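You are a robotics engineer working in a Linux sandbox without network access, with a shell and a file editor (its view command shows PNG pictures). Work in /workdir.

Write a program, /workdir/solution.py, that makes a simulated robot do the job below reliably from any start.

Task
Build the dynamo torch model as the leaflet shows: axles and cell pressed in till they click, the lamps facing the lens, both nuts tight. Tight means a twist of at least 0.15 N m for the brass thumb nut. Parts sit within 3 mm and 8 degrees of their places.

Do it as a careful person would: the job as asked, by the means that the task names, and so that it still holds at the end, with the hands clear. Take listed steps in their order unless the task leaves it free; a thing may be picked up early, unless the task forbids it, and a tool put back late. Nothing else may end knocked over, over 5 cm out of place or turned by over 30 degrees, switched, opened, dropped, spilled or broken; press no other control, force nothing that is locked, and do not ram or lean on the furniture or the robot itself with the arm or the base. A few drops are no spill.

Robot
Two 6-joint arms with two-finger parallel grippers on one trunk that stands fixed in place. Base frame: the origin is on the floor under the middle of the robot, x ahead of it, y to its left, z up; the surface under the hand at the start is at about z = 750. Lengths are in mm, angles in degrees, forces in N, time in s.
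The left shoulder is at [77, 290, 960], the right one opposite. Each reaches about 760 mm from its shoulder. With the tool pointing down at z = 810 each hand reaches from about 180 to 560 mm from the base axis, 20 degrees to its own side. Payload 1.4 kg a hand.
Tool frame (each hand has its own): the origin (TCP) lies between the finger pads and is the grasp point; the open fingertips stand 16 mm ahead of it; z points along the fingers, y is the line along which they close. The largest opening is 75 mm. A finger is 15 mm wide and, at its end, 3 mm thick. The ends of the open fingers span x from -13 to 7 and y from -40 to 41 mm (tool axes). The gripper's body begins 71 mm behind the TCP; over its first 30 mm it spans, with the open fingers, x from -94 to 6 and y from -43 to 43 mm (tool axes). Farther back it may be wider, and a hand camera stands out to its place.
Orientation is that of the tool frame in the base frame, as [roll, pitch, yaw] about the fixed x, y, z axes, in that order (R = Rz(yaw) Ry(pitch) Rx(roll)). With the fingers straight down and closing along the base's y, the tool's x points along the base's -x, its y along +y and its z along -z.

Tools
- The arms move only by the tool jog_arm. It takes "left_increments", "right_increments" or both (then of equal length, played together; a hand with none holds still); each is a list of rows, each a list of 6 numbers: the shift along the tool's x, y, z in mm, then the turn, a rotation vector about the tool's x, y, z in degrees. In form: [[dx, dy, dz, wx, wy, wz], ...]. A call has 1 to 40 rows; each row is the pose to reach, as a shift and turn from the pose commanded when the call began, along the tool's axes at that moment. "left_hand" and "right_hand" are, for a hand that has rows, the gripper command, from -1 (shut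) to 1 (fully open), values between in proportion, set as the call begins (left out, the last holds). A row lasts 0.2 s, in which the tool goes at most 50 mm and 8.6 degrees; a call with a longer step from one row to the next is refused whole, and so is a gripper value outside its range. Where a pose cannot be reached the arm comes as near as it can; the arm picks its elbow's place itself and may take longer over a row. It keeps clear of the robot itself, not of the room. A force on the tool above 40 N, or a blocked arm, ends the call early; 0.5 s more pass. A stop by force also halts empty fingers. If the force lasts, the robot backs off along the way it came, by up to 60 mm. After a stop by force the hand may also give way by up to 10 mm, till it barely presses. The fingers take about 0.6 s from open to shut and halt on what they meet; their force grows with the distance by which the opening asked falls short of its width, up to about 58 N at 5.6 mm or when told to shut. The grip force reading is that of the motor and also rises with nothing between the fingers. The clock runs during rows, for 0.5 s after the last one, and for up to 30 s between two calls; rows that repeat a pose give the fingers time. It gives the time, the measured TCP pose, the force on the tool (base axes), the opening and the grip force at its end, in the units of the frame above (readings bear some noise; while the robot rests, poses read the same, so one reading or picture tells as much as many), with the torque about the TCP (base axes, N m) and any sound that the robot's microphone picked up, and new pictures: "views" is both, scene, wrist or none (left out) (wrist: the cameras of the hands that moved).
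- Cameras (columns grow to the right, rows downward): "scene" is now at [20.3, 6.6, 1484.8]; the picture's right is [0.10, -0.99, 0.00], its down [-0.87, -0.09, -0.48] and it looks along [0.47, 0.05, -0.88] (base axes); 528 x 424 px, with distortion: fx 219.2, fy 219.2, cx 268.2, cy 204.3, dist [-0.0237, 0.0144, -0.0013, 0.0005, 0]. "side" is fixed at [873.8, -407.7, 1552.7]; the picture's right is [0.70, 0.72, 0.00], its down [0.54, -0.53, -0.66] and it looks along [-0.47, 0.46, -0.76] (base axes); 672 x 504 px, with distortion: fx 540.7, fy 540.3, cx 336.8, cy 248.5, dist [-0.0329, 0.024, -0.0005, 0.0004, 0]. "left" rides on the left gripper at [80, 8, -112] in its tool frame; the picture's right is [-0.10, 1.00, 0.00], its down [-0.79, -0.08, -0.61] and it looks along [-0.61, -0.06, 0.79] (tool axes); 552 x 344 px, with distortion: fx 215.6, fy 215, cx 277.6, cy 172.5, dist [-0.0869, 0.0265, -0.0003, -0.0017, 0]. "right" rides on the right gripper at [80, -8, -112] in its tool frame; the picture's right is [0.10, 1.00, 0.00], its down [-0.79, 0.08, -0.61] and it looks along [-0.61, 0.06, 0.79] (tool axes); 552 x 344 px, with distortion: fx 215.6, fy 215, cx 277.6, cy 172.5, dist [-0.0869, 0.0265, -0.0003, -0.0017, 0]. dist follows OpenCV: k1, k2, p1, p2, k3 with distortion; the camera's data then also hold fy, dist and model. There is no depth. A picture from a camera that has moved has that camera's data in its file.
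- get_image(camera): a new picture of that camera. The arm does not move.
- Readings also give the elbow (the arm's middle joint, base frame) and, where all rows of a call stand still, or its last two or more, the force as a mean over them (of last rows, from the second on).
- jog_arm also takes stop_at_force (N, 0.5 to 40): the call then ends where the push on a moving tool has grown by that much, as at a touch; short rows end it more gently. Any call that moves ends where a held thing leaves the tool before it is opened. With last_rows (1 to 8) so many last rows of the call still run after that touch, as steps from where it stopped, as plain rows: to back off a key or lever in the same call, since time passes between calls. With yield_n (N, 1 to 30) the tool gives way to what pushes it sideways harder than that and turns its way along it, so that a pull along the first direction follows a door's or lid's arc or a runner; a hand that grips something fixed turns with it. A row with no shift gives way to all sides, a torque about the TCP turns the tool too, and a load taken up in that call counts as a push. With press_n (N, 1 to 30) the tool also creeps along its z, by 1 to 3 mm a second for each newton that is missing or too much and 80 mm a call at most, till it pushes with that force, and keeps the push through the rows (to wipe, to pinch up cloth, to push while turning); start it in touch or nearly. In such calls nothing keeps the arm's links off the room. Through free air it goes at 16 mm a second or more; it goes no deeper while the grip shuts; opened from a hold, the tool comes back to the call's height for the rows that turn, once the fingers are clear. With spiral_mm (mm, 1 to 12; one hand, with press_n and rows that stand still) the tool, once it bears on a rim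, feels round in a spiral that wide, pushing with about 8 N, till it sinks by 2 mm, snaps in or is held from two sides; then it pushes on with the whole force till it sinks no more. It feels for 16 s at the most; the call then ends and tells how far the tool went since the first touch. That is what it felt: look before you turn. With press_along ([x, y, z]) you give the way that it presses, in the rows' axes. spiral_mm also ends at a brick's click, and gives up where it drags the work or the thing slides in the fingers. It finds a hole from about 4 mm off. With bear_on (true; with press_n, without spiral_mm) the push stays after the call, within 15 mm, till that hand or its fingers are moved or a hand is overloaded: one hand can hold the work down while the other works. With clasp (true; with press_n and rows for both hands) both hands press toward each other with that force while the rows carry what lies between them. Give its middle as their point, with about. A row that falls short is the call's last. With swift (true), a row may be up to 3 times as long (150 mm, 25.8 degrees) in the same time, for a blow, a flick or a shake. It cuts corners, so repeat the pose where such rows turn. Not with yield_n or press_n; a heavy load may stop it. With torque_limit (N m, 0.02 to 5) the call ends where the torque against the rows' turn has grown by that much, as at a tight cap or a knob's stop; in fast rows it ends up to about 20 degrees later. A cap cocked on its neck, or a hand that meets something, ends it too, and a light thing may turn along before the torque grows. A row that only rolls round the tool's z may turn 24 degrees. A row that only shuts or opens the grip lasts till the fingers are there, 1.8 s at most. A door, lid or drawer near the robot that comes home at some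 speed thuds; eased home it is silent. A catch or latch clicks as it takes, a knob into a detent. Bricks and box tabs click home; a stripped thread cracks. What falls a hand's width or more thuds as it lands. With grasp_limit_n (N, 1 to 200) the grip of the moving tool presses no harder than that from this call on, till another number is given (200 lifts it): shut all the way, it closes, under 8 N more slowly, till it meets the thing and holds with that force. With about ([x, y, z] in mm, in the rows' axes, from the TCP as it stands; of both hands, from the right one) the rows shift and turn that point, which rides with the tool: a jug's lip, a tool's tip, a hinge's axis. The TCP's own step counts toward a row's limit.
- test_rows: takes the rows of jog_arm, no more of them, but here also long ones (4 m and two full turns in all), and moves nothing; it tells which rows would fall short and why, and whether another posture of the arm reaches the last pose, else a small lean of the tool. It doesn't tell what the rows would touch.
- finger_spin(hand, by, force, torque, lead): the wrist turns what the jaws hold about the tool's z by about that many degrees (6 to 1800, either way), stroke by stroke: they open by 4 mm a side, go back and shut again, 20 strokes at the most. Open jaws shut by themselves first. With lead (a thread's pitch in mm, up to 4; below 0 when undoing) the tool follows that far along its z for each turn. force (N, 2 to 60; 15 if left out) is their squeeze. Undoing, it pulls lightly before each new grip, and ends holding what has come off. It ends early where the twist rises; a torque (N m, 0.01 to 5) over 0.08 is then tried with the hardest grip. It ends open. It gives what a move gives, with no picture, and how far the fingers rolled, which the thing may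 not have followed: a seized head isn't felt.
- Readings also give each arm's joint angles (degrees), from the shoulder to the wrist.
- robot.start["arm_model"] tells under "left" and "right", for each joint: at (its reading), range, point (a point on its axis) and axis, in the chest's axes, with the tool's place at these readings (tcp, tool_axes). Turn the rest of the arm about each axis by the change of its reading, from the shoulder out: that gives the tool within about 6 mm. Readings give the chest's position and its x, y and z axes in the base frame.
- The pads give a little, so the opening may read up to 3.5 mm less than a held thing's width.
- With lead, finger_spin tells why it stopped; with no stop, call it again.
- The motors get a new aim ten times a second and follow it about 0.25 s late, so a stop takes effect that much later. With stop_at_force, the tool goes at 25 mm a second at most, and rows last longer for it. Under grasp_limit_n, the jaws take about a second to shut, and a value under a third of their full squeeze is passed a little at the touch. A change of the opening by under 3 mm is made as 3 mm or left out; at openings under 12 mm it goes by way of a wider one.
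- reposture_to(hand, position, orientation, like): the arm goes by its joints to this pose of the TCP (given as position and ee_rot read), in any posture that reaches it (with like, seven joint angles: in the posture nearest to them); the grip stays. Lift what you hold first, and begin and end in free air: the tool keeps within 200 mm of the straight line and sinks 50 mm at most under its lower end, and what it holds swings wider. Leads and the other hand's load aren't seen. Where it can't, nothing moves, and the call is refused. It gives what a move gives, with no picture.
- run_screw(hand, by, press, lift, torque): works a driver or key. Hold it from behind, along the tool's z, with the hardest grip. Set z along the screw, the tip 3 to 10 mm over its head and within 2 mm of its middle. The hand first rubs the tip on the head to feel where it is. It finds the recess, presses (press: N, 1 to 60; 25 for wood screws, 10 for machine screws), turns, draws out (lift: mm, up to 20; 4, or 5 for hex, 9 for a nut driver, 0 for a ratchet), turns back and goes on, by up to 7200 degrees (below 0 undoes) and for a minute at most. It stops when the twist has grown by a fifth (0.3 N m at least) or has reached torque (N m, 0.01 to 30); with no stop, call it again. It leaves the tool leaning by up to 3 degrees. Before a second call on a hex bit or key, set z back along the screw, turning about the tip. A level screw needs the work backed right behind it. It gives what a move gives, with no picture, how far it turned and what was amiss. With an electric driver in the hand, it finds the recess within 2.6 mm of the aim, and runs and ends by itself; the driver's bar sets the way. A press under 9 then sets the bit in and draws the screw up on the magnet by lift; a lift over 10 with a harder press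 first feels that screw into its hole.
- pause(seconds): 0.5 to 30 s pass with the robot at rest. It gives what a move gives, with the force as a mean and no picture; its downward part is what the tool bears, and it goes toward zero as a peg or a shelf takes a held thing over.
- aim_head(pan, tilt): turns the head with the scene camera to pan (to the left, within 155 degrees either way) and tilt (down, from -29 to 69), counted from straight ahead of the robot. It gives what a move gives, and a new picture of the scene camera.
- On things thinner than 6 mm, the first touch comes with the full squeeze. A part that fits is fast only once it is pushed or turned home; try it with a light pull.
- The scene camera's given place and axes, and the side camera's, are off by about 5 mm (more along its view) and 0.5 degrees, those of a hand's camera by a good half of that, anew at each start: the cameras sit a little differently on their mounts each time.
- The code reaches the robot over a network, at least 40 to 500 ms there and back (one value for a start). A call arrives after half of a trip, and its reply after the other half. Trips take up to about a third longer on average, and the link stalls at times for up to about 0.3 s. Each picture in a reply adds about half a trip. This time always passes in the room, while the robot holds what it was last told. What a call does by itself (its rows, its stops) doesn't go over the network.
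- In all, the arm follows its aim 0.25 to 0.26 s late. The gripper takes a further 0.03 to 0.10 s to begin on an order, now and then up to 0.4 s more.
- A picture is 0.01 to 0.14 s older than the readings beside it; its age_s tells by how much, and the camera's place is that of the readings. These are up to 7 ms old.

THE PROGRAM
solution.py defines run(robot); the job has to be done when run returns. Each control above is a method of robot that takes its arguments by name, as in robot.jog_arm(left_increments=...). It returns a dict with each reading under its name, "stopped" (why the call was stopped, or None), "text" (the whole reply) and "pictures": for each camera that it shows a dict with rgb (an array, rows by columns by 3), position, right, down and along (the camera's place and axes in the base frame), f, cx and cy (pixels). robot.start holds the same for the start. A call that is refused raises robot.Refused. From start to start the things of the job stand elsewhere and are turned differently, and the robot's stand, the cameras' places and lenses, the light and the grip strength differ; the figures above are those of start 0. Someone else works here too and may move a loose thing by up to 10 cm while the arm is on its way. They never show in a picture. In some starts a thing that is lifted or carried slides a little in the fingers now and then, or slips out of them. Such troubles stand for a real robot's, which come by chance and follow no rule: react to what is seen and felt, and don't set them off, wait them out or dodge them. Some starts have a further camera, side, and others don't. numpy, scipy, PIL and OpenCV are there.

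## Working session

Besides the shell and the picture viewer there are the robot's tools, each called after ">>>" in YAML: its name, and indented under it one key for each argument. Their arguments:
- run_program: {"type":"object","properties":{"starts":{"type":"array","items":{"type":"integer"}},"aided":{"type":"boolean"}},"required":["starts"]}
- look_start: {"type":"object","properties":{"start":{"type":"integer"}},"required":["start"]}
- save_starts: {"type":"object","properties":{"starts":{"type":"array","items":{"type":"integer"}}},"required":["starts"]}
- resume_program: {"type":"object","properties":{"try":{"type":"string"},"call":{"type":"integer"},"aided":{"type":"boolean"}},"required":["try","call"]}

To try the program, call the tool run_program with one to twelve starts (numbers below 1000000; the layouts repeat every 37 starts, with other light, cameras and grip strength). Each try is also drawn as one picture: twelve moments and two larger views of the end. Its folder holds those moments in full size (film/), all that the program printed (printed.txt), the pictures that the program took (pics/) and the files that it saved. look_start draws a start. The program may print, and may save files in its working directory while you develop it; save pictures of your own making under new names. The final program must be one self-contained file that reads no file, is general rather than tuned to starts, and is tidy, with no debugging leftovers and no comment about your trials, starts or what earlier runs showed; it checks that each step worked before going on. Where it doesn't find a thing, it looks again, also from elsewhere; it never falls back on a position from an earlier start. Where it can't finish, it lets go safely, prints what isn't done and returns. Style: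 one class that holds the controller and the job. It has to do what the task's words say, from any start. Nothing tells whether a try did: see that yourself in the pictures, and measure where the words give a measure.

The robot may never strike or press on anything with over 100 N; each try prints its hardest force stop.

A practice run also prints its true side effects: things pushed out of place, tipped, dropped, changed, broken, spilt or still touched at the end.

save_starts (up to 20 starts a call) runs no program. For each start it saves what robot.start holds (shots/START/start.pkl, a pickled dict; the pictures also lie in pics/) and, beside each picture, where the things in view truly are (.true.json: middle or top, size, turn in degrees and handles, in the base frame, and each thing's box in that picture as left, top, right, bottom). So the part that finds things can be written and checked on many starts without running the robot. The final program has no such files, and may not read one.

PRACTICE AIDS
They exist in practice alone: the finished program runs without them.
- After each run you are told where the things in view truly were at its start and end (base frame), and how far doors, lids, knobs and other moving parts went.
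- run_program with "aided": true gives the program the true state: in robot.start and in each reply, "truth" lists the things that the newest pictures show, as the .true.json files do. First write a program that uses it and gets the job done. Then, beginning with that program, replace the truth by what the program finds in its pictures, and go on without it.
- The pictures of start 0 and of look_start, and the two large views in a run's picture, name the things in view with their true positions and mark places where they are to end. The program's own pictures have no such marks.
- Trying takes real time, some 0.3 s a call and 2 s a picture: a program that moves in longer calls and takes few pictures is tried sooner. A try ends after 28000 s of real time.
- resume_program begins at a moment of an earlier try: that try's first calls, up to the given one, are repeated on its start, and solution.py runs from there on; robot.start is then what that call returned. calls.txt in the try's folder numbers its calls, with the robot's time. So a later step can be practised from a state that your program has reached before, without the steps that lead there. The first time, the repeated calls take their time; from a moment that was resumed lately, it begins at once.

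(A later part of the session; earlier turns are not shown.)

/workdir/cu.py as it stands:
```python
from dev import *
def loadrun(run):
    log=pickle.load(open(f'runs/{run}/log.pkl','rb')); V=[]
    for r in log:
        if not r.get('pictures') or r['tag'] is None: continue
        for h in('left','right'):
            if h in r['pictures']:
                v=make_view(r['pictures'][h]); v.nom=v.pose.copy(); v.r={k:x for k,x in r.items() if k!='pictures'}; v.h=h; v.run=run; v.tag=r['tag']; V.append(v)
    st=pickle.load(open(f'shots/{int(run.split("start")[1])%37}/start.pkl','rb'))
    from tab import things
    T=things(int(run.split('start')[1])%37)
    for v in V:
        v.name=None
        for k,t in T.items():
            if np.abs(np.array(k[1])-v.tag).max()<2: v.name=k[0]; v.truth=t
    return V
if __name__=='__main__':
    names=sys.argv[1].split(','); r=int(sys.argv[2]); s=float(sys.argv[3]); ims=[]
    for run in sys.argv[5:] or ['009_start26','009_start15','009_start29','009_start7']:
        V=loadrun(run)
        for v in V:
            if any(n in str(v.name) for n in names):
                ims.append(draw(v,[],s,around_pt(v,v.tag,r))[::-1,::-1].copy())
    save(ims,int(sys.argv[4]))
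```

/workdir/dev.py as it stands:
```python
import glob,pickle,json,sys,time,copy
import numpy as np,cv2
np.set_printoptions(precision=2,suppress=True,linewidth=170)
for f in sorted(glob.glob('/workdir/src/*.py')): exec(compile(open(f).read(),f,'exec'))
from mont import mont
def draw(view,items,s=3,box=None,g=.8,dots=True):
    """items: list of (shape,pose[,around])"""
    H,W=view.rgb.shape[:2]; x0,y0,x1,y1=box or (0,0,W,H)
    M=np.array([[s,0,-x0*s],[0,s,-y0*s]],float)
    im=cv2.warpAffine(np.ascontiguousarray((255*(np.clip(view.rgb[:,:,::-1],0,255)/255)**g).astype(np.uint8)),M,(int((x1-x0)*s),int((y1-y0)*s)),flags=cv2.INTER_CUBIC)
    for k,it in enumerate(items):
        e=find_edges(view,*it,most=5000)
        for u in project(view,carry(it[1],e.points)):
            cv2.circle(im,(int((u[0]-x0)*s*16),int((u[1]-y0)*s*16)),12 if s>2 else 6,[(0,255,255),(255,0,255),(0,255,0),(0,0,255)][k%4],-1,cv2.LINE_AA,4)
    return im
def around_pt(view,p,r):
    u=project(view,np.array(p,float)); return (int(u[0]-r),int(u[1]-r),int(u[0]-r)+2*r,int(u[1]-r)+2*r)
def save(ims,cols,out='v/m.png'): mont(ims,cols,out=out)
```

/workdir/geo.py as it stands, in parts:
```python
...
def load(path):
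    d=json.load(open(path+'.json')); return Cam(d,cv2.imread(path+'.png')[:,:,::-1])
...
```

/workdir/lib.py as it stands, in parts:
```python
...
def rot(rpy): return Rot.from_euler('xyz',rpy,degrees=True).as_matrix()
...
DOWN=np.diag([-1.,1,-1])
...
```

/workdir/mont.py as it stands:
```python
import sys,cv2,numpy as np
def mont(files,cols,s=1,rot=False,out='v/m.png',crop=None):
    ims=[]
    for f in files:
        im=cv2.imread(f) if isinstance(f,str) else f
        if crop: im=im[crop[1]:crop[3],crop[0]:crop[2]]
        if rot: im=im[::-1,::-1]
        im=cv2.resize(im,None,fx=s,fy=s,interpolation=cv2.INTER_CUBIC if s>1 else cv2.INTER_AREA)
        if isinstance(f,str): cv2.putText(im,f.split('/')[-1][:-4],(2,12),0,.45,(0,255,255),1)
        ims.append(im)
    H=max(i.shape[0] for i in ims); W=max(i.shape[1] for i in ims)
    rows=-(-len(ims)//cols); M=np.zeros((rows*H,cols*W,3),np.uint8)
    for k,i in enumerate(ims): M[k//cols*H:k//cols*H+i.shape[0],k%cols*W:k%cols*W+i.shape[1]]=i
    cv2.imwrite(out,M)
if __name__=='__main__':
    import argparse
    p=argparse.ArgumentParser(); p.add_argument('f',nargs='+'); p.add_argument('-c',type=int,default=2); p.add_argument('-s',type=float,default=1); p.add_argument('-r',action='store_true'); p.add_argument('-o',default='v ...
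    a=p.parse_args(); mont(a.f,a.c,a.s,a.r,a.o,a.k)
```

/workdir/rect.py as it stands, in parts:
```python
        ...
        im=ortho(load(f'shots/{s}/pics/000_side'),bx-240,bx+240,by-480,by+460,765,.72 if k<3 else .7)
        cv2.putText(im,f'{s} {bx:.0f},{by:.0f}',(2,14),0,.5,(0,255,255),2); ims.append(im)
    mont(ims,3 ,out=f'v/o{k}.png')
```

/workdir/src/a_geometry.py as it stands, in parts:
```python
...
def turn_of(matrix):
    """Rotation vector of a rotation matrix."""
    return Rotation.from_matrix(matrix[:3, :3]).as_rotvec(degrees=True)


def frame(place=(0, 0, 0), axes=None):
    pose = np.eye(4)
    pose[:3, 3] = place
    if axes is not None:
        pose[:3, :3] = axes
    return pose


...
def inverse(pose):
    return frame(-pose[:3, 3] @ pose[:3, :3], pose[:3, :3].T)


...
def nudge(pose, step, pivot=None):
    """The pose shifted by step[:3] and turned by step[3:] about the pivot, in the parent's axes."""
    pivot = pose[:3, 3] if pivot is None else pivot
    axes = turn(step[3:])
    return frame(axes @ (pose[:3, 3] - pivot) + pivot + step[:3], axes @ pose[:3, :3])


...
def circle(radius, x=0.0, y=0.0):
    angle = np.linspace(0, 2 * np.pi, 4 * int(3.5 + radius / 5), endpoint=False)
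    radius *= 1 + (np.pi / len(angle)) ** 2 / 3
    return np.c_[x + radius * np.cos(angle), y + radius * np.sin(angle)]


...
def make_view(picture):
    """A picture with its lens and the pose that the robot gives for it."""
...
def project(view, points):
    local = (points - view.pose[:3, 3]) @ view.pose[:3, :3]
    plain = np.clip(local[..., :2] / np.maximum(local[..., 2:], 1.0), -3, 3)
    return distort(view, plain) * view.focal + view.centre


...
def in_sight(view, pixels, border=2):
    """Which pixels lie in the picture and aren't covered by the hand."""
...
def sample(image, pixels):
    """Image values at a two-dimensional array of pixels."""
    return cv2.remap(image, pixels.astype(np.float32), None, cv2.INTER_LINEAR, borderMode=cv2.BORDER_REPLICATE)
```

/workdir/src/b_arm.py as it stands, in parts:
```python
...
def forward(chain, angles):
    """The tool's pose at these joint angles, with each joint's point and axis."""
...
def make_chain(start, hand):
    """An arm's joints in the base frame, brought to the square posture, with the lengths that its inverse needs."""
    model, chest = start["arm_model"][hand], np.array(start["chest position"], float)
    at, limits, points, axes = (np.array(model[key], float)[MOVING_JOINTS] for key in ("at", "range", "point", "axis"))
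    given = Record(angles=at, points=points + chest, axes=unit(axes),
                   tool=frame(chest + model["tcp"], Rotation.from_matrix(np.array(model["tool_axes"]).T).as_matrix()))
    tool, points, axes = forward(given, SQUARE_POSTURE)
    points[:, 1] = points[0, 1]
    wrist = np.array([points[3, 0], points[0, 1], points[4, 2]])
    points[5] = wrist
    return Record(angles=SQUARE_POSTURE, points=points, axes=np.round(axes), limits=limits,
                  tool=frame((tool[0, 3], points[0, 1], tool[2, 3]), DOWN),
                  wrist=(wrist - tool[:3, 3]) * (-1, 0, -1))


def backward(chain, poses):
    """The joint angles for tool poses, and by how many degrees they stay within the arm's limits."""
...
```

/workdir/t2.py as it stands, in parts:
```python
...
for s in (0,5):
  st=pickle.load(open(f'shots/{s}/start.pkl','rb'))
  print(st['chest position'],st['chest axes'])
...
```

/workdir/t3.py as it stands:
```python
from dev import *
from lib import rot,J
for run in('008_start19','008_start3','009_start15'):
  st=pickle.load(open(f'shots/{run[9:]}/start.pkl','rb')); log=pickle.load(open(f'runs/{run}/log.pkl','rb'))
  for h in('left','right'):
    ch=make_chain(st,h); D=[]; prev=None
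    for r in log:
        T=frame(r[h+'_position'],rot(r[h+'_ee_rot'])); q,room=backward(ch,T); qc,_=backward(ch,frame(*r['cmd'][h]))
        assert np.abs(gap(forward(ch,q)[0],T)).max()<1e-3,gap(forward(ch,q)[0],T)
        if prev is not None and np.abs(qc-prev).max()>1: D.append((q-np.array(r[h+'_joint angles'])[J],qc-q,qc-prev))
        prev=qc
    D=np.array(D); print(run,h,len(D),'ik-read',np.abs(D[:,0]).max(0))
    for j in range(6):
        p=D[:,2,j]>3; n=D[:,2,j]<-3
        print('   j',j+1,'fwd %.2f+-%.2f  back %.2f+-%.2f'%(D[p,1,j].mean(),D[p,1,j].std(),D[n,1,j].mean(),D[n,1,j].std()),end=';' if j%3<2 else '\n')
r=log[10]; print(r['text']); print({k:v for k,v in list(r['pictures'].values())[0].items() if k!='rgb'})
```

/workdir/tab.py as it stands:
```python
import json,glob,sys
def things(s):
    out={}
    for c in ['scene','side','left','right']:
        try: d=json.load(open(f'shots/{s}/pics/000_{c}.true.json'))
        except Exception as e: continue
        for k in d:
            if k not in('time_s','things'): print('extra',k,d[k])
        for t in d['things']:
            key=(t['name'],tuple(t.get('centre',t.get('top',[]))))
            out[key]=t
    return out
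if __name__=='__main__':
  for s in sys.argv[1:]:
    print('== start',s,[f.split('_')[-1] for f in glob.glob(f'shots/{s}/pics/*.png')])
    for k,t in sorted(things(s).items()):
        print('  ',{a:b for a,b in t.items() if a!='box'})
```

```bash
cd /workdir && sed -i 's/    points\[:, 1\] = points\[0, 1\]/    points[:, 1], points[2, 0] = points[0, 1], points[1, 0]/' src/b_arm.py && python3 t3.py | cut -c1-600
```

```text
008_start19 left 36 ik-read [0.09 0.11 0.23 0.18 0.08 0.13]
   j 1 fwd 0.07+-0.16  back -0.20+-0.23;   j 2 fwd 0.35+-0.22  back -0.16+-0.24;   j 3 fwd 0.07+-0.29  back -0.40+-0.32
   j 4 fwd 0.32+-0.26  back -0.14+-0.30;   j 5 fwd 0.06+-0.13  back -0.17+-0.20;   j 6 fwd 0.16+-0.18  back -0.21+-0.21
008_start19 right 33 ik-read [0.07 0.18 0.32 0.2  0.09 0.08]
   j 1 fwd 0.12+-0.20  back -0.13+-0.14;   j 2 fwd 0.37+-0.23  back -0.03+-0.28;   j 3 fwd -0.14+-0.37  back -0.32+-0.44
   j 4 fwd 0.27+-0.25  back 0.09+-0.35;   j 5 fwd 0.22+-0.14  back -0.09+-0.15;   j 6 fwd 0.12+-0.25  back -0.17+-0.17
008_start3 left 36 ik-read [0.09 0.11 0.15 0.14 0.14 0.14]
   j 1 fwd 0.09+-0.13  back -0.05+-0.13;   j 2 fwd 0.54+-0.41  back 0.01+-0.38;   j 3 fwd -0.02+-0.43  back -0.65+-0.66
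   j 4 fwd 0.61+-0.32  back -0.11+-0.35;   j 5 fwd 0.15+-0.14  back -0.18+-0.12;   j 6 fwd 0.21+-0.20  back -0.18+-0.14
008_start3 right 33 ik-read [0.13 0.12 0.33 0.19 0.12 0.14]
   j 1 fwd 0.02+-0.09  back -0.14+-0.25;   j 2 fwd 0.35+-0.37  back -0.10+-0.23;   j 3 fwd -0.06+-0.38  back -0.38+-0.76
   j 4 fwd 0.32+-0.39  back -0.21+-0.47;   j 5 fwd 0.14+-0.19  back -0.14+-0.21;   j 6 fwd 0.22+-0.23  back -0.17+-0.29
009_start15 left 18 ik-read [0.09 0.11 0.14 0.1  0.08 0.09]
   j 1 fwd 0.19+-0.18  back 0.08+-0.12;   j 2 fwd 0.31+-0.24  back -0.03+-0.23;   j 3 fwd -0.04+-0.31  back -0.31+-0.32
   j 4 fwd 0.17+-0.25  back 0.03+-0.31;   j 5 fwd 0.29+-0.14  back -0.04+-0.20;   j 6 fwd 0.21+-0.21  back -0.10+-0.11
009_start15 right 33 ik-read [0.11 0.13 0.15 0.2  0.09 0.14]
   j 1 fwd 0.16+-0.09  back -0.13+-0.14;   j 2 fwd 0.26+-0.24  back -0.29+-0.25;   j 3 fwd 0.14+-0.27  back -0.33+-0.28
   j 4 fwd 0.23+-0.29  back -0.06+-0.36;   j 5 fwd 0.10+-0.13  back -0.07+-0.17;   j 6 fwd 0.26+-0.12  back -0.18+-0.20
t: 29.0
left_position: [393.3, 361.5, 854.1]
left_ee_rot: [176.9, 38.9, -144.1]
left_wrist_force: [-0.1, -0.6, 0.1]
left_mean force: [-0.43, 0.24, 0.3]
left_ft_torque: [0.0, -0.01, -0.01]
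left_gripper_width: 75.1
left_grasp_force: 0.0
left_joint angles: [-2.6, 4.2, 0.0, 136.0, 7.3, 112.9, 27.6]
left_elbow: [99.1, 302.0, 1223.1]
right_position: [279.5, -330.2, 984.6]
right_ee_rot: [-180.0, -0.2, 179.9]
right_wrist_force: [0.1, -0.3, 0.4]
right_mean force: [0.16, -0.09, -0.01]
right_ft_torque: [0.01, -0.04, 0.0]
right_gripper_width: 75.1
right_grasp_force: 0.0
right_joint angles: [-6.5, -1.3, 0.0, 104.9, 76.6, 90.0, -6.5]
right_elbow: [74.3, -302.1, 1224.0]
left joints allow a turn about the tool's z of: [150.0, -90.0]
chest position: [-0.0, -0.1, 960.0]
chest axes: [[1.0, 0.0, 0.0], [0.0, 1.0, 0.0], [0.0, 0.0, 1.0]]
head pan, tilt: [5.5, 58.3]
{'position': array([285.2, 285.7, 890.8]), 'right': array([-0.55,  0.83,  0.1 ]), 'down': array([0.25, 0.05, 0.97]), 'along': array([ 0.8 ,  0.56, -0.23]), 'f': 215.6, 'cx': 277.6, 'cy': 172.5, 'fy': 215.0, 'dist': array([-0.09,  0.03, -0.  , -0.  ,  0.  ]), 'model': 'radial', 'age_s': 0.104}
```

```bash
cd /workdir && cat > t4.py <<'EOF'
from dev import *
from lib import rot
# mean wrist picture over all starts -> nominal finger silhouette
for h in('left','right'):
    acc=[]
    for s in range(37):
        st=pickle.load(open(f'shots/{s}/start.pkl','rb')); v=make_view(st['pictures'][h]); acc.append(v.rgb)
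    T=frame(st[h+'_position'],rot(st[h+'_ee_rot'])); v.pose=inverse(T)@v.pose; print(v.pose)
    v.rgb=np.median(acc,0); pickle.dump(v,open(f'mean_{h}.pkl','wb'))
v=pickle.load(open('mean_left.pkl','rb')); s=3; box=(80,110,480,344)
im=draw(v,[],s,box,g=.55)
FING=[(16,-6,7,3),(-3,-25,7,6),(-10,-32,7,10),(-30,-52,7,24),(-40,-75,7,36),(-55,-95,7,40),(-62,-95,7,40)]
for sg in(1,-1):
    for z,x0,x1,t in FING:
        p=np.array([[x0,37.5,z],[x1,37.5,z],[x1,37.5+t,z],[x0,37.5+t,z]])*[1,sg,1]
        u=(project(v,p)-box[:2])*s; cv2.polylines(im,[u.astype(np.int32)],True,(0,255,255),1,cv2.LINE_AA); cv2.putText(im,str(z),tuple(u[1].astype(int)),0,.4,(0,0,255))
cv2.imwrite('v/m.png',im)
EOF
python3 t4.py
```

```text
[[  -0.1    -0.79   -0.61   79.5 ]
 [   1.     -0.08   -0.06    7.72]
 [  -0.     -0.61    0.79 -111.24]
 [   0.      0.      0.      1.  ]]
[[   0.1    -0.79   -0.61   79.59]
 [   1.      0.08    0.06   -9.1 ]
 [  -0.     -0.61    0.79 -111.52]
 [   0.      0.      0.      1.  ]]
```

View /workdir/v/m.png

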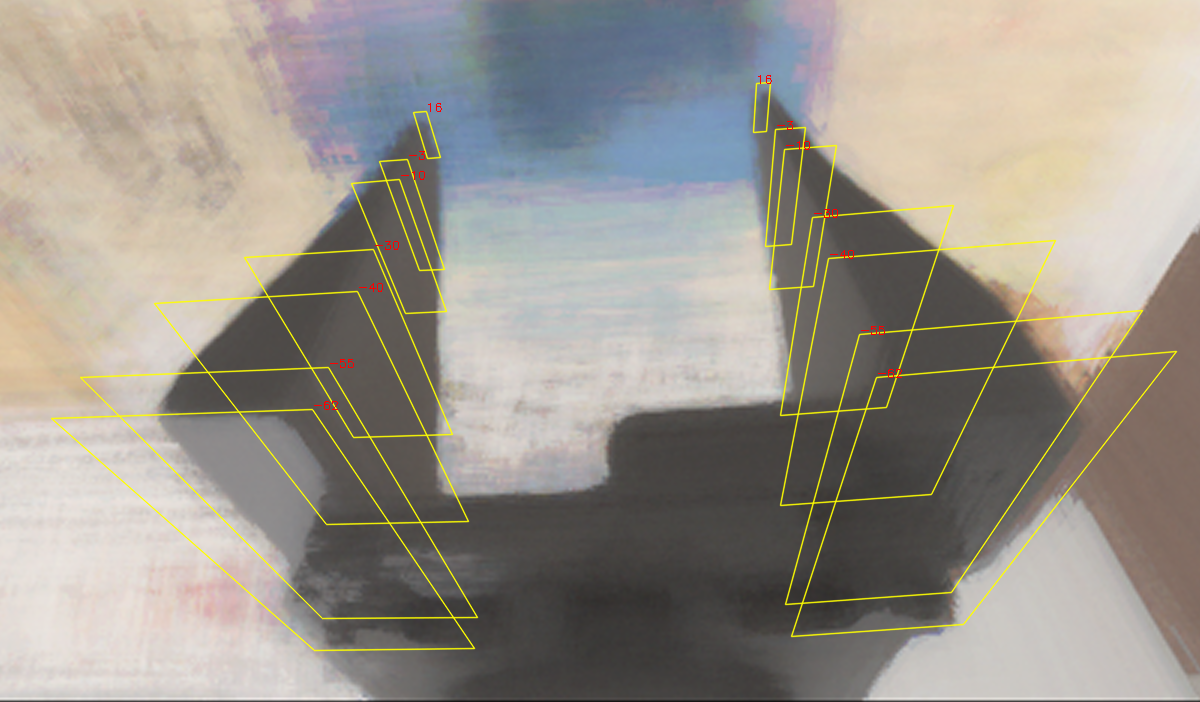

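```bash
cd /workdir && cat > solution.py <<'EOF'
import sys; sys.path.insert(0,'/workdir')
from dev import *
from lib import rot
def run(robot):
    r=robot.start; out={}
    ch={h:make_chain(r,h) for h in('left','right')}
    read=lambda h: frame(r[h+'_position'],rot(r[h+'_ee_rot']))
    aim={h:read(h) for h in ch}
    def send(P,**kw):
        nonlocal r
        r=robot.jog_arm(**{h+'_increments':[[float(x) for x in np.r_[(inverse(aim[h])@p)[:3,3],turn_of(inverse(aim[h])@p)]] for p in P[h]] for h in P},**kw)
        for h in P: aim[h]=P[h][-1]
    goal={'left':frame((400,200,890),DOWN),'right':frame((400,-200,890),DOWN)}
    send({h:[nudge(aim[h],gap(goal[h],aim[h])*k/6) for k in range(1,7)] for h in ch})
    q0={h:backward(ch[h],aim[h])[0] for h in ch}; L=[]
    for d,hold in [(x,1) for x in (0,0,2,2,1.9,1.8,1.7,1.6,1.5,1.4,1.3,1.2,1.0,.8,.8,.9,1.0,1.1,1.2,1.3,1.4,1.5,1.6,1.8,1.8)]+[(1.8,10),(0,1),(0,10),(3,1),(3,10)]:
        send({h:[forward(ch[h],q0[h]+d)[0]]*hold for h in ch})
        L.append(np.r_[d,hold,np.concatenate([backward(ch[h],read(h))[0]-q0[h] for h in ch])])
    for amp in (1,.6,1,.6):
        send({h:[forward(ch[h],q0[h]+1+amp*k)[0] for k in (1,-.8,.6,-.45,.3,-.2,.1,0,0)] for h in ch})
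        L.append(np.r_[1,-amp,np.concatenate([backward(ch[h],read(h))[0]-q0[h] for h in ch])])
        send({h:[forward(ch[h],q0[h]+(4 if amp==1 else -2))[0]] for h in ch})
    np.save('L.npy',L)
EOF
```

```text
(no output)
```

>>> run_program:
  starts: [3]
  aided: true

```text
start 3: the program crashed; ended at 34 s after 30 calls; force stops 0; side effects: none; picture: runs/010_start3/film.png
truly, at the start (base frame, mm): torch model case middle [355.0, 95.0, 805.0], turned -90.0 degrees; toothed lever middle [313.0, 398.0, 765.0], turned -16.0 degrees; black pinion middle [560.0, 482.0, 761.0], turned -80.0 degrees; copper coil middle [217.0, 70.0, 766.0], turned -143.0 degrees; model flywheel middle [493.0, 320.0, 766.0], turned -5.0 degrees; short white pinion middle [207.0, 235.0, 767.0], turned -113.0 degrees; yellow gear middle [467.0, 415.0, 769.0], turned -90.0 degrees; red switch block middle [236.0, -9.0, 770.0], turned -142.0 degrees; lamp board middle [273.0, -111.0, 780.0], turned 175.0 degrees; model reflector middle [386.0, -321.0, 760.0], turned -154.0 degrees; model lens middle [337.0, -245.0, 780.0], turned -90.0 degrees; spacer sleeve middle [375.0, -117.0, 784.0], turned -55.0 degrees; spacer sleeve middle [332.0, -217.0, 784.0], turned 142.0 degrees; clear cover middle [492.0, 95.0, 776.0], turned -90.0 degrees; steel axle middle [487.0, -120.0, 787.0], turned -90.0 degrees; steel axle middle [487.0, -175.0, 787.0], turned -90.0 degrees
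truly, at the end (base frame, mm): torch model case middle [355.0, 95.0, 805.0], turned -90.0 degrees; toothed lever middle [313.0, 398.0, 765.0], turned -16.0 degrees; black pinion middle [560.0, 482.0, 761.0], turned -80.0 degrees; copper coil middle [217.0, 70.0, 766.0], turned -143.0 degrees; model flywheel middle [493.0, 320.0, 766.0], turned -5.0 degrees; short white pinion middle [207.0, 235.0, 767.0], turned -113.0 degrees; yellow gear middle [467.0, 415.0, 769.0], turned -90.0 degrees; red switch block middle [236.0, -9.0, 770.0], turned -142.0 degrees; lamp board middle [273.0, -111.0, 780.0], turned 175.0 degrees; model reflector middle [386.0, -321.0, 760.0], turned -154.0 degrees; model lens middle [337.0, -245.0, 780.0], turned -90.0 degrees; spacer sleeve middle [375.0, -117.0, 784.0], turned -55.0 degrees; spacer sleeve middle [332.0, -217.0, 784.0], turned 142.0 degrees; clear cover middle [492.0, 95.0, 776.0], turned -90.0 degrees; steel axle middle [487.0, -120.0, 787.0], turned -90.0 degrees; steel axle middle [487.0, -175.0, 787.0], turned -90.0 degrees
Traceback (most recent call last):
  File "solution.py", line 17, in run
    send({h:[forward(ch[h],q0[h]+d)[0]]*hold for h in ch})
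    ~~~~^^^^^^^^^^^^^^^^^^^^^^^^^^^^^^^^^^^^^^^^^^^^^^^^^^
  File "solution.py", line 11, in send
    r=robot.jog_arm(**{h+'_increments':[[float(x) for x in np.r_[(inverse(aim[h])@p)[:3,3],turn_of(inverse(aim[h])@p)]] for p in P[h]] for h in P},**kw)
Refused: row 1 steps farther than a row can; nothing moved
```

```bash
cd /workdir && sed -i 's/(3,1),(3,10)/(2,1),(2,10)/; s/(4 if amp==1 else -2)/(2 if amp==1 else 0)/' solution.py
```

```text
(no output)
```

>>> run_program:
  starts: [3]
  aided: true

```text
start 3: the program ran to its end; ended at 52 s after 39 calls; force stops 0; side effects: none; picture: runs/011_start3/film.png
truly, at the start (base frame, mm): torch model case middle [355.0, 95.0, 805.0], turned -90.0 degrees; toothed lever middle [313.0, 398.0, 765.0], turned -16.0 degrees; black pinion middle [560.0, 482.0, 761.0], turned -80.0 degrees; copper coil middle [217.0, 70.0, 766.0], turned -143.0 degrees; model flywheel middle [493.0, 320.0, 766.0], turned -5.0 degrees; short white pinion middle [207.0, 235.0, 767.0], turned -113.0 degrees; yellow gear middle [467.0, 415.0, 769.0], turned -90.0 degrees; red switch block middle [236.0, -9.0, 770.0], turned -142.0 degrees; lamp board middle [273.0, -111.0, 780.0], turned 175.0 degrees; model reflector middle [386.0, -321.0, 760.0], turned -154.0 degrees; model lens middle [337.0, -245.0, 780.0], turned -90.0 degrees; spacer sleeve middle [375.0, -117.0, 784.0], turned -55.0 degrees; spacer sleeve middle [332.0, -217.0, 784.0], turned 142.0 degrees; clear cover middle [492.0, 95.0, 776.0], turned -90.0 degrees; steel axle middle [487.0, -120.0, 787.0], turned -90.0 degrees; steel axle middle [487.0, -175.0, 787.0], turned -90.0 degrees
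truly, at the end (base frame, mm): torch model case middle [355.0, 95.0, 805.0], turned -90.0 degrees; toothed lever middle [313.0, 398.0, 765.0], turned -16.0 degrees; black pinion middle [560.0, 482.0, 761.0], turned -80.0 degrees; copper coil middle [217.0, 70.0, 766.0], turned -143.0 degrees; model flywheel middle [493.0, 320.0, 766.0], turned -5.0 degrees; short white pinion middle [207.0, 235.0, 767.0], turned -113.0 degrees; yellow gear middle [467.0, 415.0, 769.0], turned -90.0 degrees; red switch block middle [236.0, -9.0, 770.0], turned -142.0 degrees; lamp board middle [273.0, -111.0, 780.0], turned 175.0 degrees; model reflector middle [386.0, -321.0, 760.0], turned -154.0 degrees; model lens middle [337.0, -245.0, 780.0], turned -90.0 degrees; spacer sleeve middle [375.0, -117.0, 784.0], turned -55.0 degrees; spacer sleeve middle [332.0, -217.0, 784.0], turned 142.0 degrees; clear cover middle [492.0, 95.0, 776.0], turned -90.0 degrees; steel axle middle [487.0, -120.0, 787.0], turned -90.0 degrees; steel axle middle [487.0, -175.0, 787.0], turned -90.0 degrees
```

```bash
cd /workdir && python3 -c "
import numpy as np; np.set_printoptions(precision=2,suppress=True,linewidth=170)
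L=np.load('runs/011_start3/L.npy'); L[:,2:]=L[:,:1]-L[:,2:]; print(L)"
```

```text
[[ 0.    1.    0.06  0.65 -0.38 -0.39 -0.07  0.06  0.13  0.34 -0.22 -0.22  0.02  0.13]
 [ 0.    1.    0.06  0.65 -0.38 -0.39 -0.07  0.06  0.12  0.34 -0.21 -0.22  0.02  0.22]
 [ 2.    1.    0.21  0.93 -1.16  0.54  0.04  0.07  0.18  0.22  0.23 -0.33  0.08  0.23]
 [ 2.    1.    0.13  0.96 -1.21  0.56  0.04  0.08  0.16  0.22  0.25 -0.35  0.08  0.22]
 [ 1.9   1.    0.05  0.71 -1.19  0.49 -0.06  0.01  0.12  0.18  0.07 -0.3   0.05  0.17]
 [ 1.8   1.   -0.22  0.19 -0.18  0.14 -0.08 -0.18  0.03  0.09 -0.13 -0.   -0.04  0.08]
 [ 1.7   1.    0.05  0.    0.13 -0.2   0.1  -0.21 -0.1  -0.03 -0.15 -0.16 -0.14 -0.05]
 [ 1.6   1.    0.04 -0.05  0.07 -0.38 -0.01 -0.12 -0.   -0.13 -0.16 -0.16 -0.01  0.14]
 [ 1.5   1.   -0.17  0.04 -0.31  0.14 -0.07 -0.13 -0.07 -0.32  0.54 -0.55 -0.13  0.06]
 [ 1.4   1.   -0.17 -0.15 -0.   -0.17 -0.2  -0.24  0.06 -0.17  0.16 -0.23  0.07  0.09]
 [ 1.3   1.   -0.15  0.01 -0.29  0.09 -0.22 -0.23 -0.03 -0.21  0.08 -0.22 -0.09  0.  ]
 [ 1.2   1.   -0.2  -0.04 -0.07 -0.15 -0.29 -0.28 -0.16 -0.21  0.02 -0.3  -0.03 -0.03]
 [ 1.    1.   -0.03 -0.23 -0.17 -0.06 -0.2  -0.22  0.05 -0.13 -0.15 -0.02 -0.05 -0.03]
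 [ 0.8   1.    0.07 -0.39  0.19 -0.05 -0.12 -0.21 -0.05 -0.16 -0.09  0.03 -0.03 -0.14]
 [ 0.8   1.    0.05 -0.43  0.24 -0.17 -0.19 -0.24 -0.03 -0.1  -0.16  0.04 -0.03 -0.12]
 [ 0.9   1.    0.12 -0.28  0.15  0.15 -0.12 -0.17  0.   -0.1   0.04 -0.08  0.03 -0.09]
 [ 1.    1.    0.15 -0.16 -0.13 -0.02 -0.05  0.06  0.08  0.05 -0.17  0.28  0.13  0.1 ]
 [ 1.1   1.    0.25  0.02 -0.1   0.08  0.05  0.07  0.09 -0.02 -0.01  0.01 -0.04  0.01]
 [ 1.2   1.    0.07  0.02 -0.1   0.07 -0.17 -0.01  0.18  0.13 -0.12  0.26  0.05  0.2 ]
 [ 1.3   1.    0.23  0.18 -0.1   0.37  0.09  0.15  0.26  0.2  -0.13  0.21  0.24  0.18]
 [ 1.4   1.    0.21  0.13  0.14 -0.    0.02  0.13  0.09  0.12 -0.09 -0.08  0.02  0.02]
 [ 1.5   1.    0.29  0.17 -0.26  0.34  0.11  0.22  0.11  0.3  -0.18  0.23  0.09  0.03]
 [ 1.6   1.    0.25 -0.05  0.4  -0.26  0.05  0.09 -0.09  0.37 -0.34  0.25  0.   -0.06]
 [ 1.8   1.    0.22 -0.01  0.36 -0.01  0.15  0.16 -0.02  0.04  0.22 -0.27  0.06  0.03]
 [ 1.8   1.    0.25 -0.07  0.41 -0.1   0.18  0.2  -0.02  0.02  0.26 -0.28  0.06  0.03]
 [ 1.8  10.    0.25 -0.08  0.4  -0.08  0.18  0.2  -0.02  0.02  0.26 -0.28  0.06  0.03]
 [ 0.    1.   -0.19 -0.46  0.27 -0.47 -0.14 -0.29 -0.15 -0.45 -0.05 -0.08 -0.26 -0.15]
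 [ 0.   10.   -0.24 -0.47  0.36 -0.47 -0.26 -0.34 -0.17 -0.5   0.07 -0.15 -0.26 -0.17]
 [ 2.    1.    0.05  0.79 -0.74  0.64  0.25  0.    0.32  0.06  0.43 -0.12  0.21  0.28]
 [ 2.   10.    0.05  0.72 -0.77  0.51  0.21  0.    0.17 -0.    0.26 -0.11  0.19  0.13]
 [ 1.   -1.   -0.06 -0.07 -0.01 -0.13 -0.07 -0.05 -0.07  0.03 -0.09  0.    0.09 -0.06]
 [ 1.   -0.6   0.04  0.1  -0.27  0.08  0.   -0.14 -0.12 -0.45  0.42 -0.18 -0.07 -0.1 ]
 [ 1.   -1.    0.1   0.01 -0.08  0.01  0.08  0.11  0.22  0.12 -0.01 -0.06  0.06  0.04]
 [ 1.   -0.6   0.04  0.   -0.05 -0.04 -0.   -0.05 -0.09  0.13 -0.68  0.55 -0.03 -0.08]]
```

```bash
cd /workdir && python3 -c "
from dev import *
st=pickle.load(open('shots/3/start.pkl','rb'))
L=np.load('runs/011_start3/L.npy')
goal={'left':frame((400,200,890),DOWN),'right':frame((400,-200,890),DOWN)}
for l in L:
    o=[]
    for k,h in enumerate(goal):
        ch=make_chain(st,h); q0=backward(ch,goal[h])[0]
        o+=list(gap(forward(ch,q0+l[2+6*k:8+6*k])[0],forward(ch,q0+l[0])[0]))
    print(l[:2],np.array(o).round(1))
"; head -c 1500 runs/011_start3/calls.txt
```

```text
[0. 1.] [-2.6  1.3  2.7  0.1  0.1 -0.  -1.4 -1.2  1.4 -0.   0.1 -0. ]
[0. 1.] [-2.6  1.3  2.7  0.1  0.1 -0.  -1.4 -1.2  1.4 -0.   0.1  0.1]
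[2. 1.] [-2.2  1.9  0.9 -0.1 -0.3  0.2  0.5 -0.9  2.3  0.1 -0.1  0. ]
[2. 1.] [-2.5  1.5  0.9 -0.1 -0.3  0.1  0.5 -0.8  2.4  0.1 -0.1  0. ]
[1.9 1. ] [-3.1  1.4 -0.3  0.1 -0.   0.  -0.4 -0.8  1.6  0.   0.1  0. ]
[1.8 1. ] [-0.4 -1.1  0.3  0.  -0.2 -0.1 -0.4 -0.5  0.1 -0.   0.   0.1]
[1.7 1. ] [-0.1 -0.2  0.6 -0.1  0.1  0.3 -1.5 -0.2 -0.5 -0.2  0.3  0.1]
[1.6 1. ] [-1.1  0.5  0.4  0.1  0.3  0.2 -1.6 -0.6 -1.  -0.1  0.4  0.1]
[1.5 1. ] [-1.2 -0.6 -0.9  0.1  0.1 -0.   0.1  0.1  0.5 -0.2  0.3  0.1]
[1.4 1. ] [-1.  -0.3 -0.7  0.3  0.2  0.1 -0.2 -0.3 -0.2  0.   0.2  0. ]
[1.3 1. ] [-1.2 -0.1 -1.   0.3  0.1  0.1 -0.7 -0.3 -0.7 -0.2  0.3  0. ]
[1.2 1. ] [-1.1 -0.3 -0.4  0.4  0.2  0.1 -1.6  0.5 -0.8 -0.2  0.5  0.1]
[1. 1.] [-1.3  0.6 -1.8  0.3  0.4  0.2 -0.9 -0.7 -1.2 -0.1  0.3 -0.1]
[0.8 1. ] [ 0.5  0.5 -1.6  0.2  0.2  0.3 -0.6  0.2 -1.3 -0.1  0.2 -0.1]
[0.8 1. ] [ 0.2  0.6 -1.6  0.3  0.3  0.3 -0.8 -0.  -1.2 -0.1  0.2 -0.1]
[0.9 1. ] [ 1.3  0.6 -1.2  0.1 -0.1  0.3 -0.3  0.1 -0.3 -0.   0.1 -0.1]
[1. 1.] [-0.6  1.3 -1.3  0.1  0.3  0.1  0.4 -0.1 -0.5  0.2 -0.1  0. ]
[1.1 1. ] [ 0.2  1.4 -0.3 -0.1  0.   0.2  0.1 -0.7 -0.2 -0.   0.  -0.1]
[1.2 1. ] [ 0.1  0.9 -0.3  0.2 -0.   0.1  0.9 -0.8  0.1  0.1 -0.2  0. ]
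[1.3 1. ] [ 1.5  0.8  0.3 -0.2 -0.4  0.1  0.7 -0.8  0.5  0.3 -0.2 -0.1]
[1.4 1. ] [ 1.3  1.   1.2 -0.1 -0.3  0.1 -0.4 -0.7  0.5  0.   0.  -0.1]
[1.5 1. ] [ 0.7  1.4 -0.2 -0.2 -0.2  0.1  0.5 -0.2  0.9  0.2 -0.3 -0.1]
[1.6 1. ] [ 1.4  1.1  1.3 -0.1 -0.1  0.2 -0.4  0.5  0.7  0.1 -0.3  0. ]
[1.8 1. ] [ 2.1  0.4  1.1 -0.3 -0.3  0.1  0.1  0.3  1.2  0.1  0.   0. ]
[1.8 1. ] [ 2.   0.6  1.  -0.3 -0.2  0.1  0.2  0.3  1.2  0.1  0.   0. ]
[ 1.8 10. ] [ 2.   0.6  0.9 -0.3 -0.2  0.1  0.2  0.3  1.2  0.1  0.   0. ]
[0. 1.] [-1.3 -0.7 -1.4  0.3  0.6  0.1 -1.2  0.  -2.8 -0.4  0.5  0. ]
[ 0. 10.] [-0.9 -0.8 -1.2  0.4  0.5  0.1 -1.   0.2 -2.6 -0.4  0.5  0. ]
[2. 1.] [-0.3 -0.3  1.3 -0.4 -0.6  0.1  2.3 -0.9  1.8  0.3 -0.3 -0.1]
[ 2. 10.] [-1.  -0.   1.  -0.3 -0.4  0.1  1.1 -0.3  0.9  0.2 -0.1 -0.1]
[ 1. -1.] [-0.7  0.  -0.3  0.1  0.2 -0.  -0.6  0.6 -0.1  0.1  0.1  0. ]
[ 1.  -0.6] [-0.8  0.4 -0.4  0.   0.1  0.2  0.7  0.8 -1.  -0.1  0.2  0. ]
[ 1. -1.] [-0.2  0.5 -0.2 -0.1  0.1 -0.   0.2 -1.2  0.7  0.1 -0.  -0.2]
[ 1.  -0.6] [-0.3  0.3 -0.1  0.   0.1  0.1 -1.2  0.2 -2.  -0.  -0.   0. ]
1 1.9 s jog_arm
2 2.8 s jog_arm
3 3.8 s jog_arm
4 4.8 s jog_arm
5 5.8 s jog_arm
6 6.8 s jog_arm
7 7.8 s jog_arm
8 8.9 s jog_arm
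9 9.9 s jog_arm
10 10.9 s jog_arm
11 11.8 s jog_arm
12 13.0 s jog_arm
13 14.0 s jog_arm
14 15.0 s jog_arm
15 16.0 s jog_arm
16 17.0 s jog_arm
17 18.0 s jog_arm
18 18.9 s jog_arm
19 19.9 s jog_arm
20 21.0 s jog_arm
21 21.9 s jog_arm
22 22.9 s jog_arm
23 23.9 s jog_arm
24 24.9 s jog_arm
25 25.9 s jog_arm
26 26.9 s jog_arm
27 29.8 s jog_arm
28 30.8 s jog_arm
29 33.6 s jog_arm
30 34.7 s jog_arm
31 37.5 s jog_arm
32 40.1 s jog_arm
33 41.2 s jog_arm
34 43.8 s jog_arm
35 44.7 s jog_arm
36 47.3 s jog_arm
37 48.3 s jog_arm
38 50.9 s jog_arm
39 51.8 s jog_arm
```

```bash
cd /workdir && cat > t5.py <<'EOF'
from dev import *
from tab import things
ims=[]
for s in range(0,37,3):
    st=pickle.load(open(f'shots/{s}/start.pkl','rb')); v=make_view(st['pictures']['side'])
    T=things(s); lens=[k[1] for k in T if k[0]=='model lens'][0]; bx,by=lens[0]+18,lens[1]+340
    xs=np.arange(bx+380,bx-300,-3.);ys=np.arange(by+720,by-800,-3.)
    P=np.stack(np.broadcast_arrays(xs[:,None],ys[None],755.),-1)
    u=project(v,P); im=sample(v.rgb,u)[:,:,::-1].astype(np.uint8).copy(); im[~in_sight(v,u,0)]=0
    cv2.putText(im,f'{s} {bx:.0f},{by:.0f}',(3,14),0,.5,(0,255,255),1); ims.append(im)
save(ims[:12],3)
EOF
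python3 t5.py
```

```text
(no output)
```

View /workdir/v/m.png

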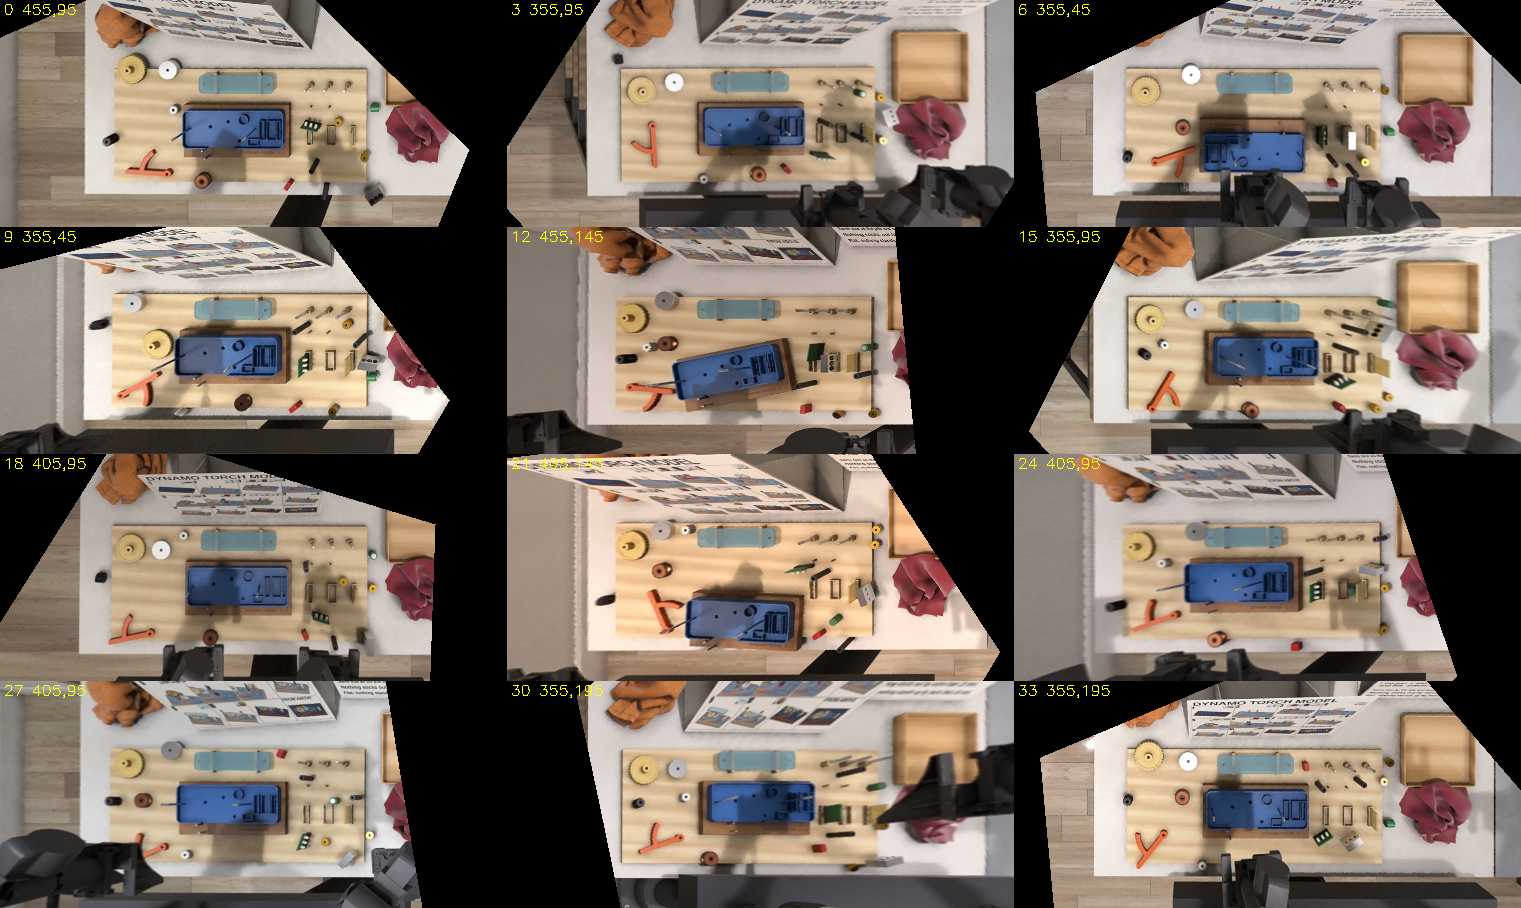

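```bash
cd /workdir
python3 -c "
from tab import things
from collections import defaultdict
D=defaultdict(list)
for s in range(37):
    T=things(s); lens=[k[1] for k in T if k[0]=='model lens'][0]; bx,by=lens[0]+18,lens[1]+340
    for k,t in T.items():
        if t['tilt']>2 or abs(t['foot_top_z'][0]-760)>1 and k[0]!='clear cover': D[k[0]].append('%d:t%d(%d,%d)z%d-%d'%(s,t['tilt'],k[1][0]-bx,k[1][1]-by,*t['foot_top_z']))
for k in D: print(k,len(D[k]),' '.join(D[k]))
print([t for k,t in things(0).items() if 'refl' in k[0]])
"
```

```text
model reflector 15 0:t90(-197,-407)z750-770 1:t90(158,-405)z750-770 3:t90(31,-416)z750-771 7:t0(-25,-399)z750-786 9:t15(-18,-395)z750-799 10:t90(-79,-421)z750-770 17:t90(-41,-413)z750-770 19:t90(-154,-412)z750-770 20:t90(76,-415)z750-770 23:t16(28,-395)z750-799 25:t90(-103,-415)z750-770 26:t90(-157,-412)z750-770 31:t15(20,-398)z750-798 34:t90(-176,-402)z750-770 36:t0(-169,-391)z750-786
spacer sleeve 11 0:t90(-188,-257)z747-768 8:t0(-95,-394)z750-798 11:t0(-42,-389)z750-798 14:t0(127,-388)z750-798 19:t0(51,-393)z750-798 21:t0(-171,-314)z750-798 24:t0(131,-390)z750-798 25:t0(124,-388)z750-798 29:t90(119,-404)z747-768 32:t90(-71,-415)z747-768 35:t0(-13,-397)z750-798
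black pinion 14 1:t90(-193,344)z746-776 3:t90(205,387)z746-776 4:t90(-190,330)z746-776 5:t90(-77,412)z746-776 9:t90(85,415)z746-776 16:t90(-192,326)z746-776 17:t90(31,406)z746-776 18:t90(23,409)z746-776 20:t90(138,401)z746-776 21:t90(-50,404)z746-776 23:t90(-98,403)z746-776 25:t90(-69,395)z746-776 29:t90(34,393)z746-776 32:t90(54,409)z746-776
short white pinion 6 6:t29(-174,204)z749-775 9:t32(-174,166)z748-775 25:t0(186,285)z750-764 28:t34(-172,31)z748-776 31:t90(199,301)z746-776 32:t90(-183,11)z746-776
model flywheel 4 8:t19(184,217)z746-781 13:t22(184,161)z747-784 29:t18(184,243)z747-780 32:t19(183,225)z748-780
red switch block 3 16:t90(-188,-115)z750-764 24:t90(-188,-131)z750-764 36:t30(-176,-214)z750-780
[{'name': 'model reflector', 'centre': [258.0, -312.0, 760.0], 'size': [20.0, 50.0, 36.0], 'yaw': 134.0, 'tilt': 90, 'foot_top_z': [750.0, 770.0], 'box': [129, 10, 184, 60]}]
```

```bash
cd /workdir && cat > t6.py <<'EOF'
from dev import *
ims=[]
for s in (0,3,6,9,12,21,24,30,33):
    st=pickle.load(open(f'shots/{s}/start.pkl','rb')); v=make_view(st['pictures']['scene'])
    im=draw(v,[],1,None,g=.7)
    for x,c in((100,(0,0,255)),(130,(0,255,0)),(160,(255,0,0))):
        u=project(v,np.c_[np.full(20,x),np.linspace(-450,450,20),np.full(20,893)]); cv2.polylines(im,[u.astype(np.int32)],False,c,1)
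    cv2.putText(im,f'{s}',(3,114),0,.5,(0,255,255),1); ims.append(im[100:380])
save(ims,3)
EOF
python3 t6.py
```

```text
(no output)
```

View /workdir/v/m.png

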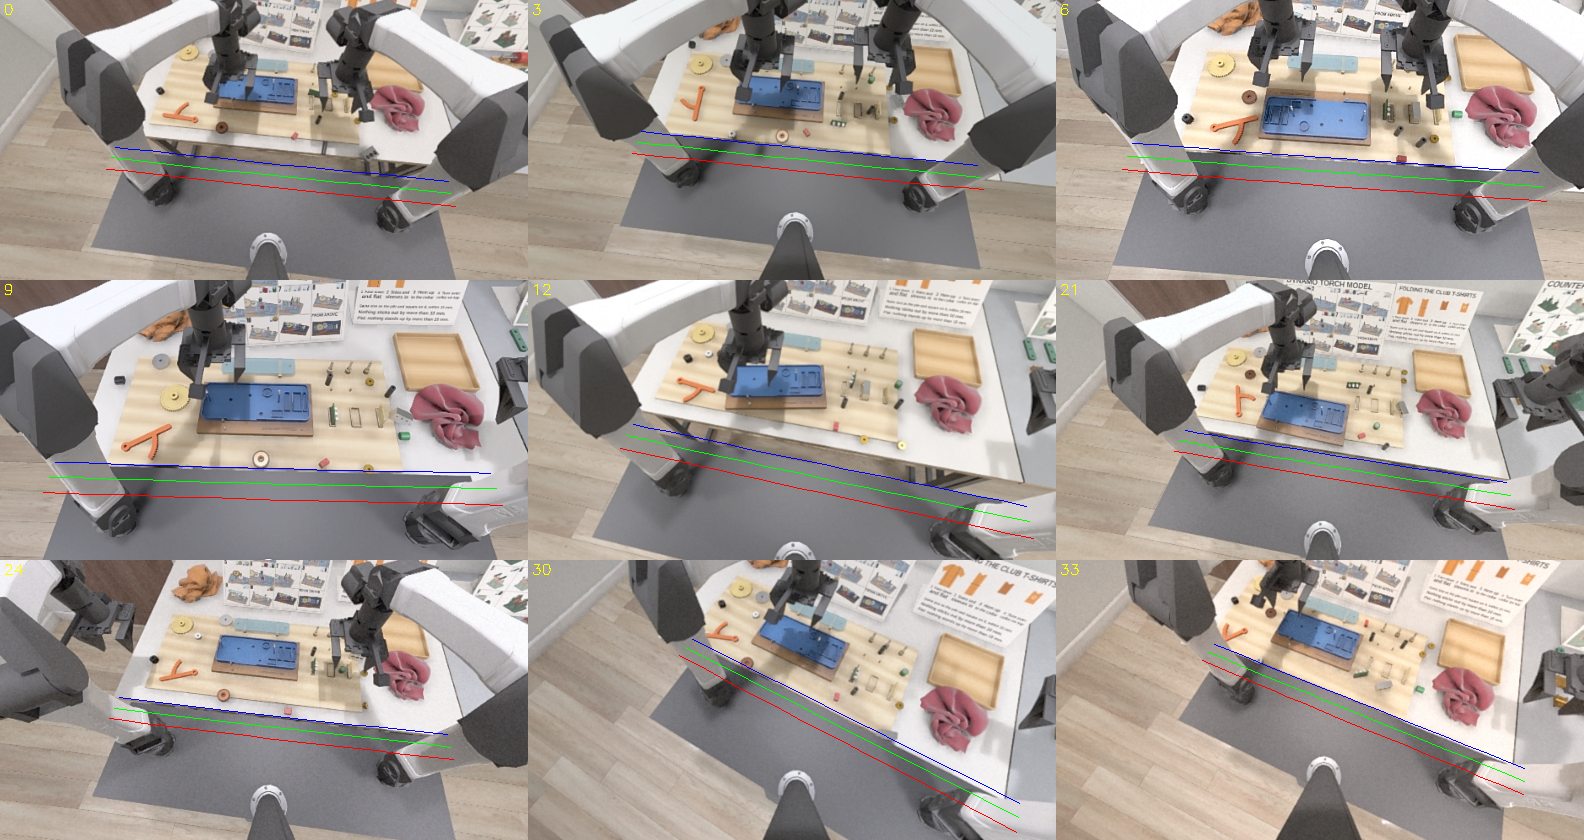

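```bash
cd /workdir && cat > t7.py <<'EOF'
from dev import *
ims=[]
for s in (0,12,18,21):
    st=pickle.load(open(f'shots/{s}/start.pkl','rb')); v=make_view(st['pictures']['side'])
    im=draw(v,[],1.2,None,g=.45)
    for z,c in((893,(0,255,0)),(863,(0,0,255))):
        P=np.r_[np.c_[np.full(20,160),np.linspace(-410,410,20),np.full(20,z)],[[0,410,z],[0,-410,z],[160,-410,z]]]
        for u in project(v,P)*1.2: cv2.circle(im,tuple(u.astype(int)),2,c,-1)
    ims.append(im[:460])
save(ims,2)
EOF
python3 t7.py
```

```text
(no output)
```

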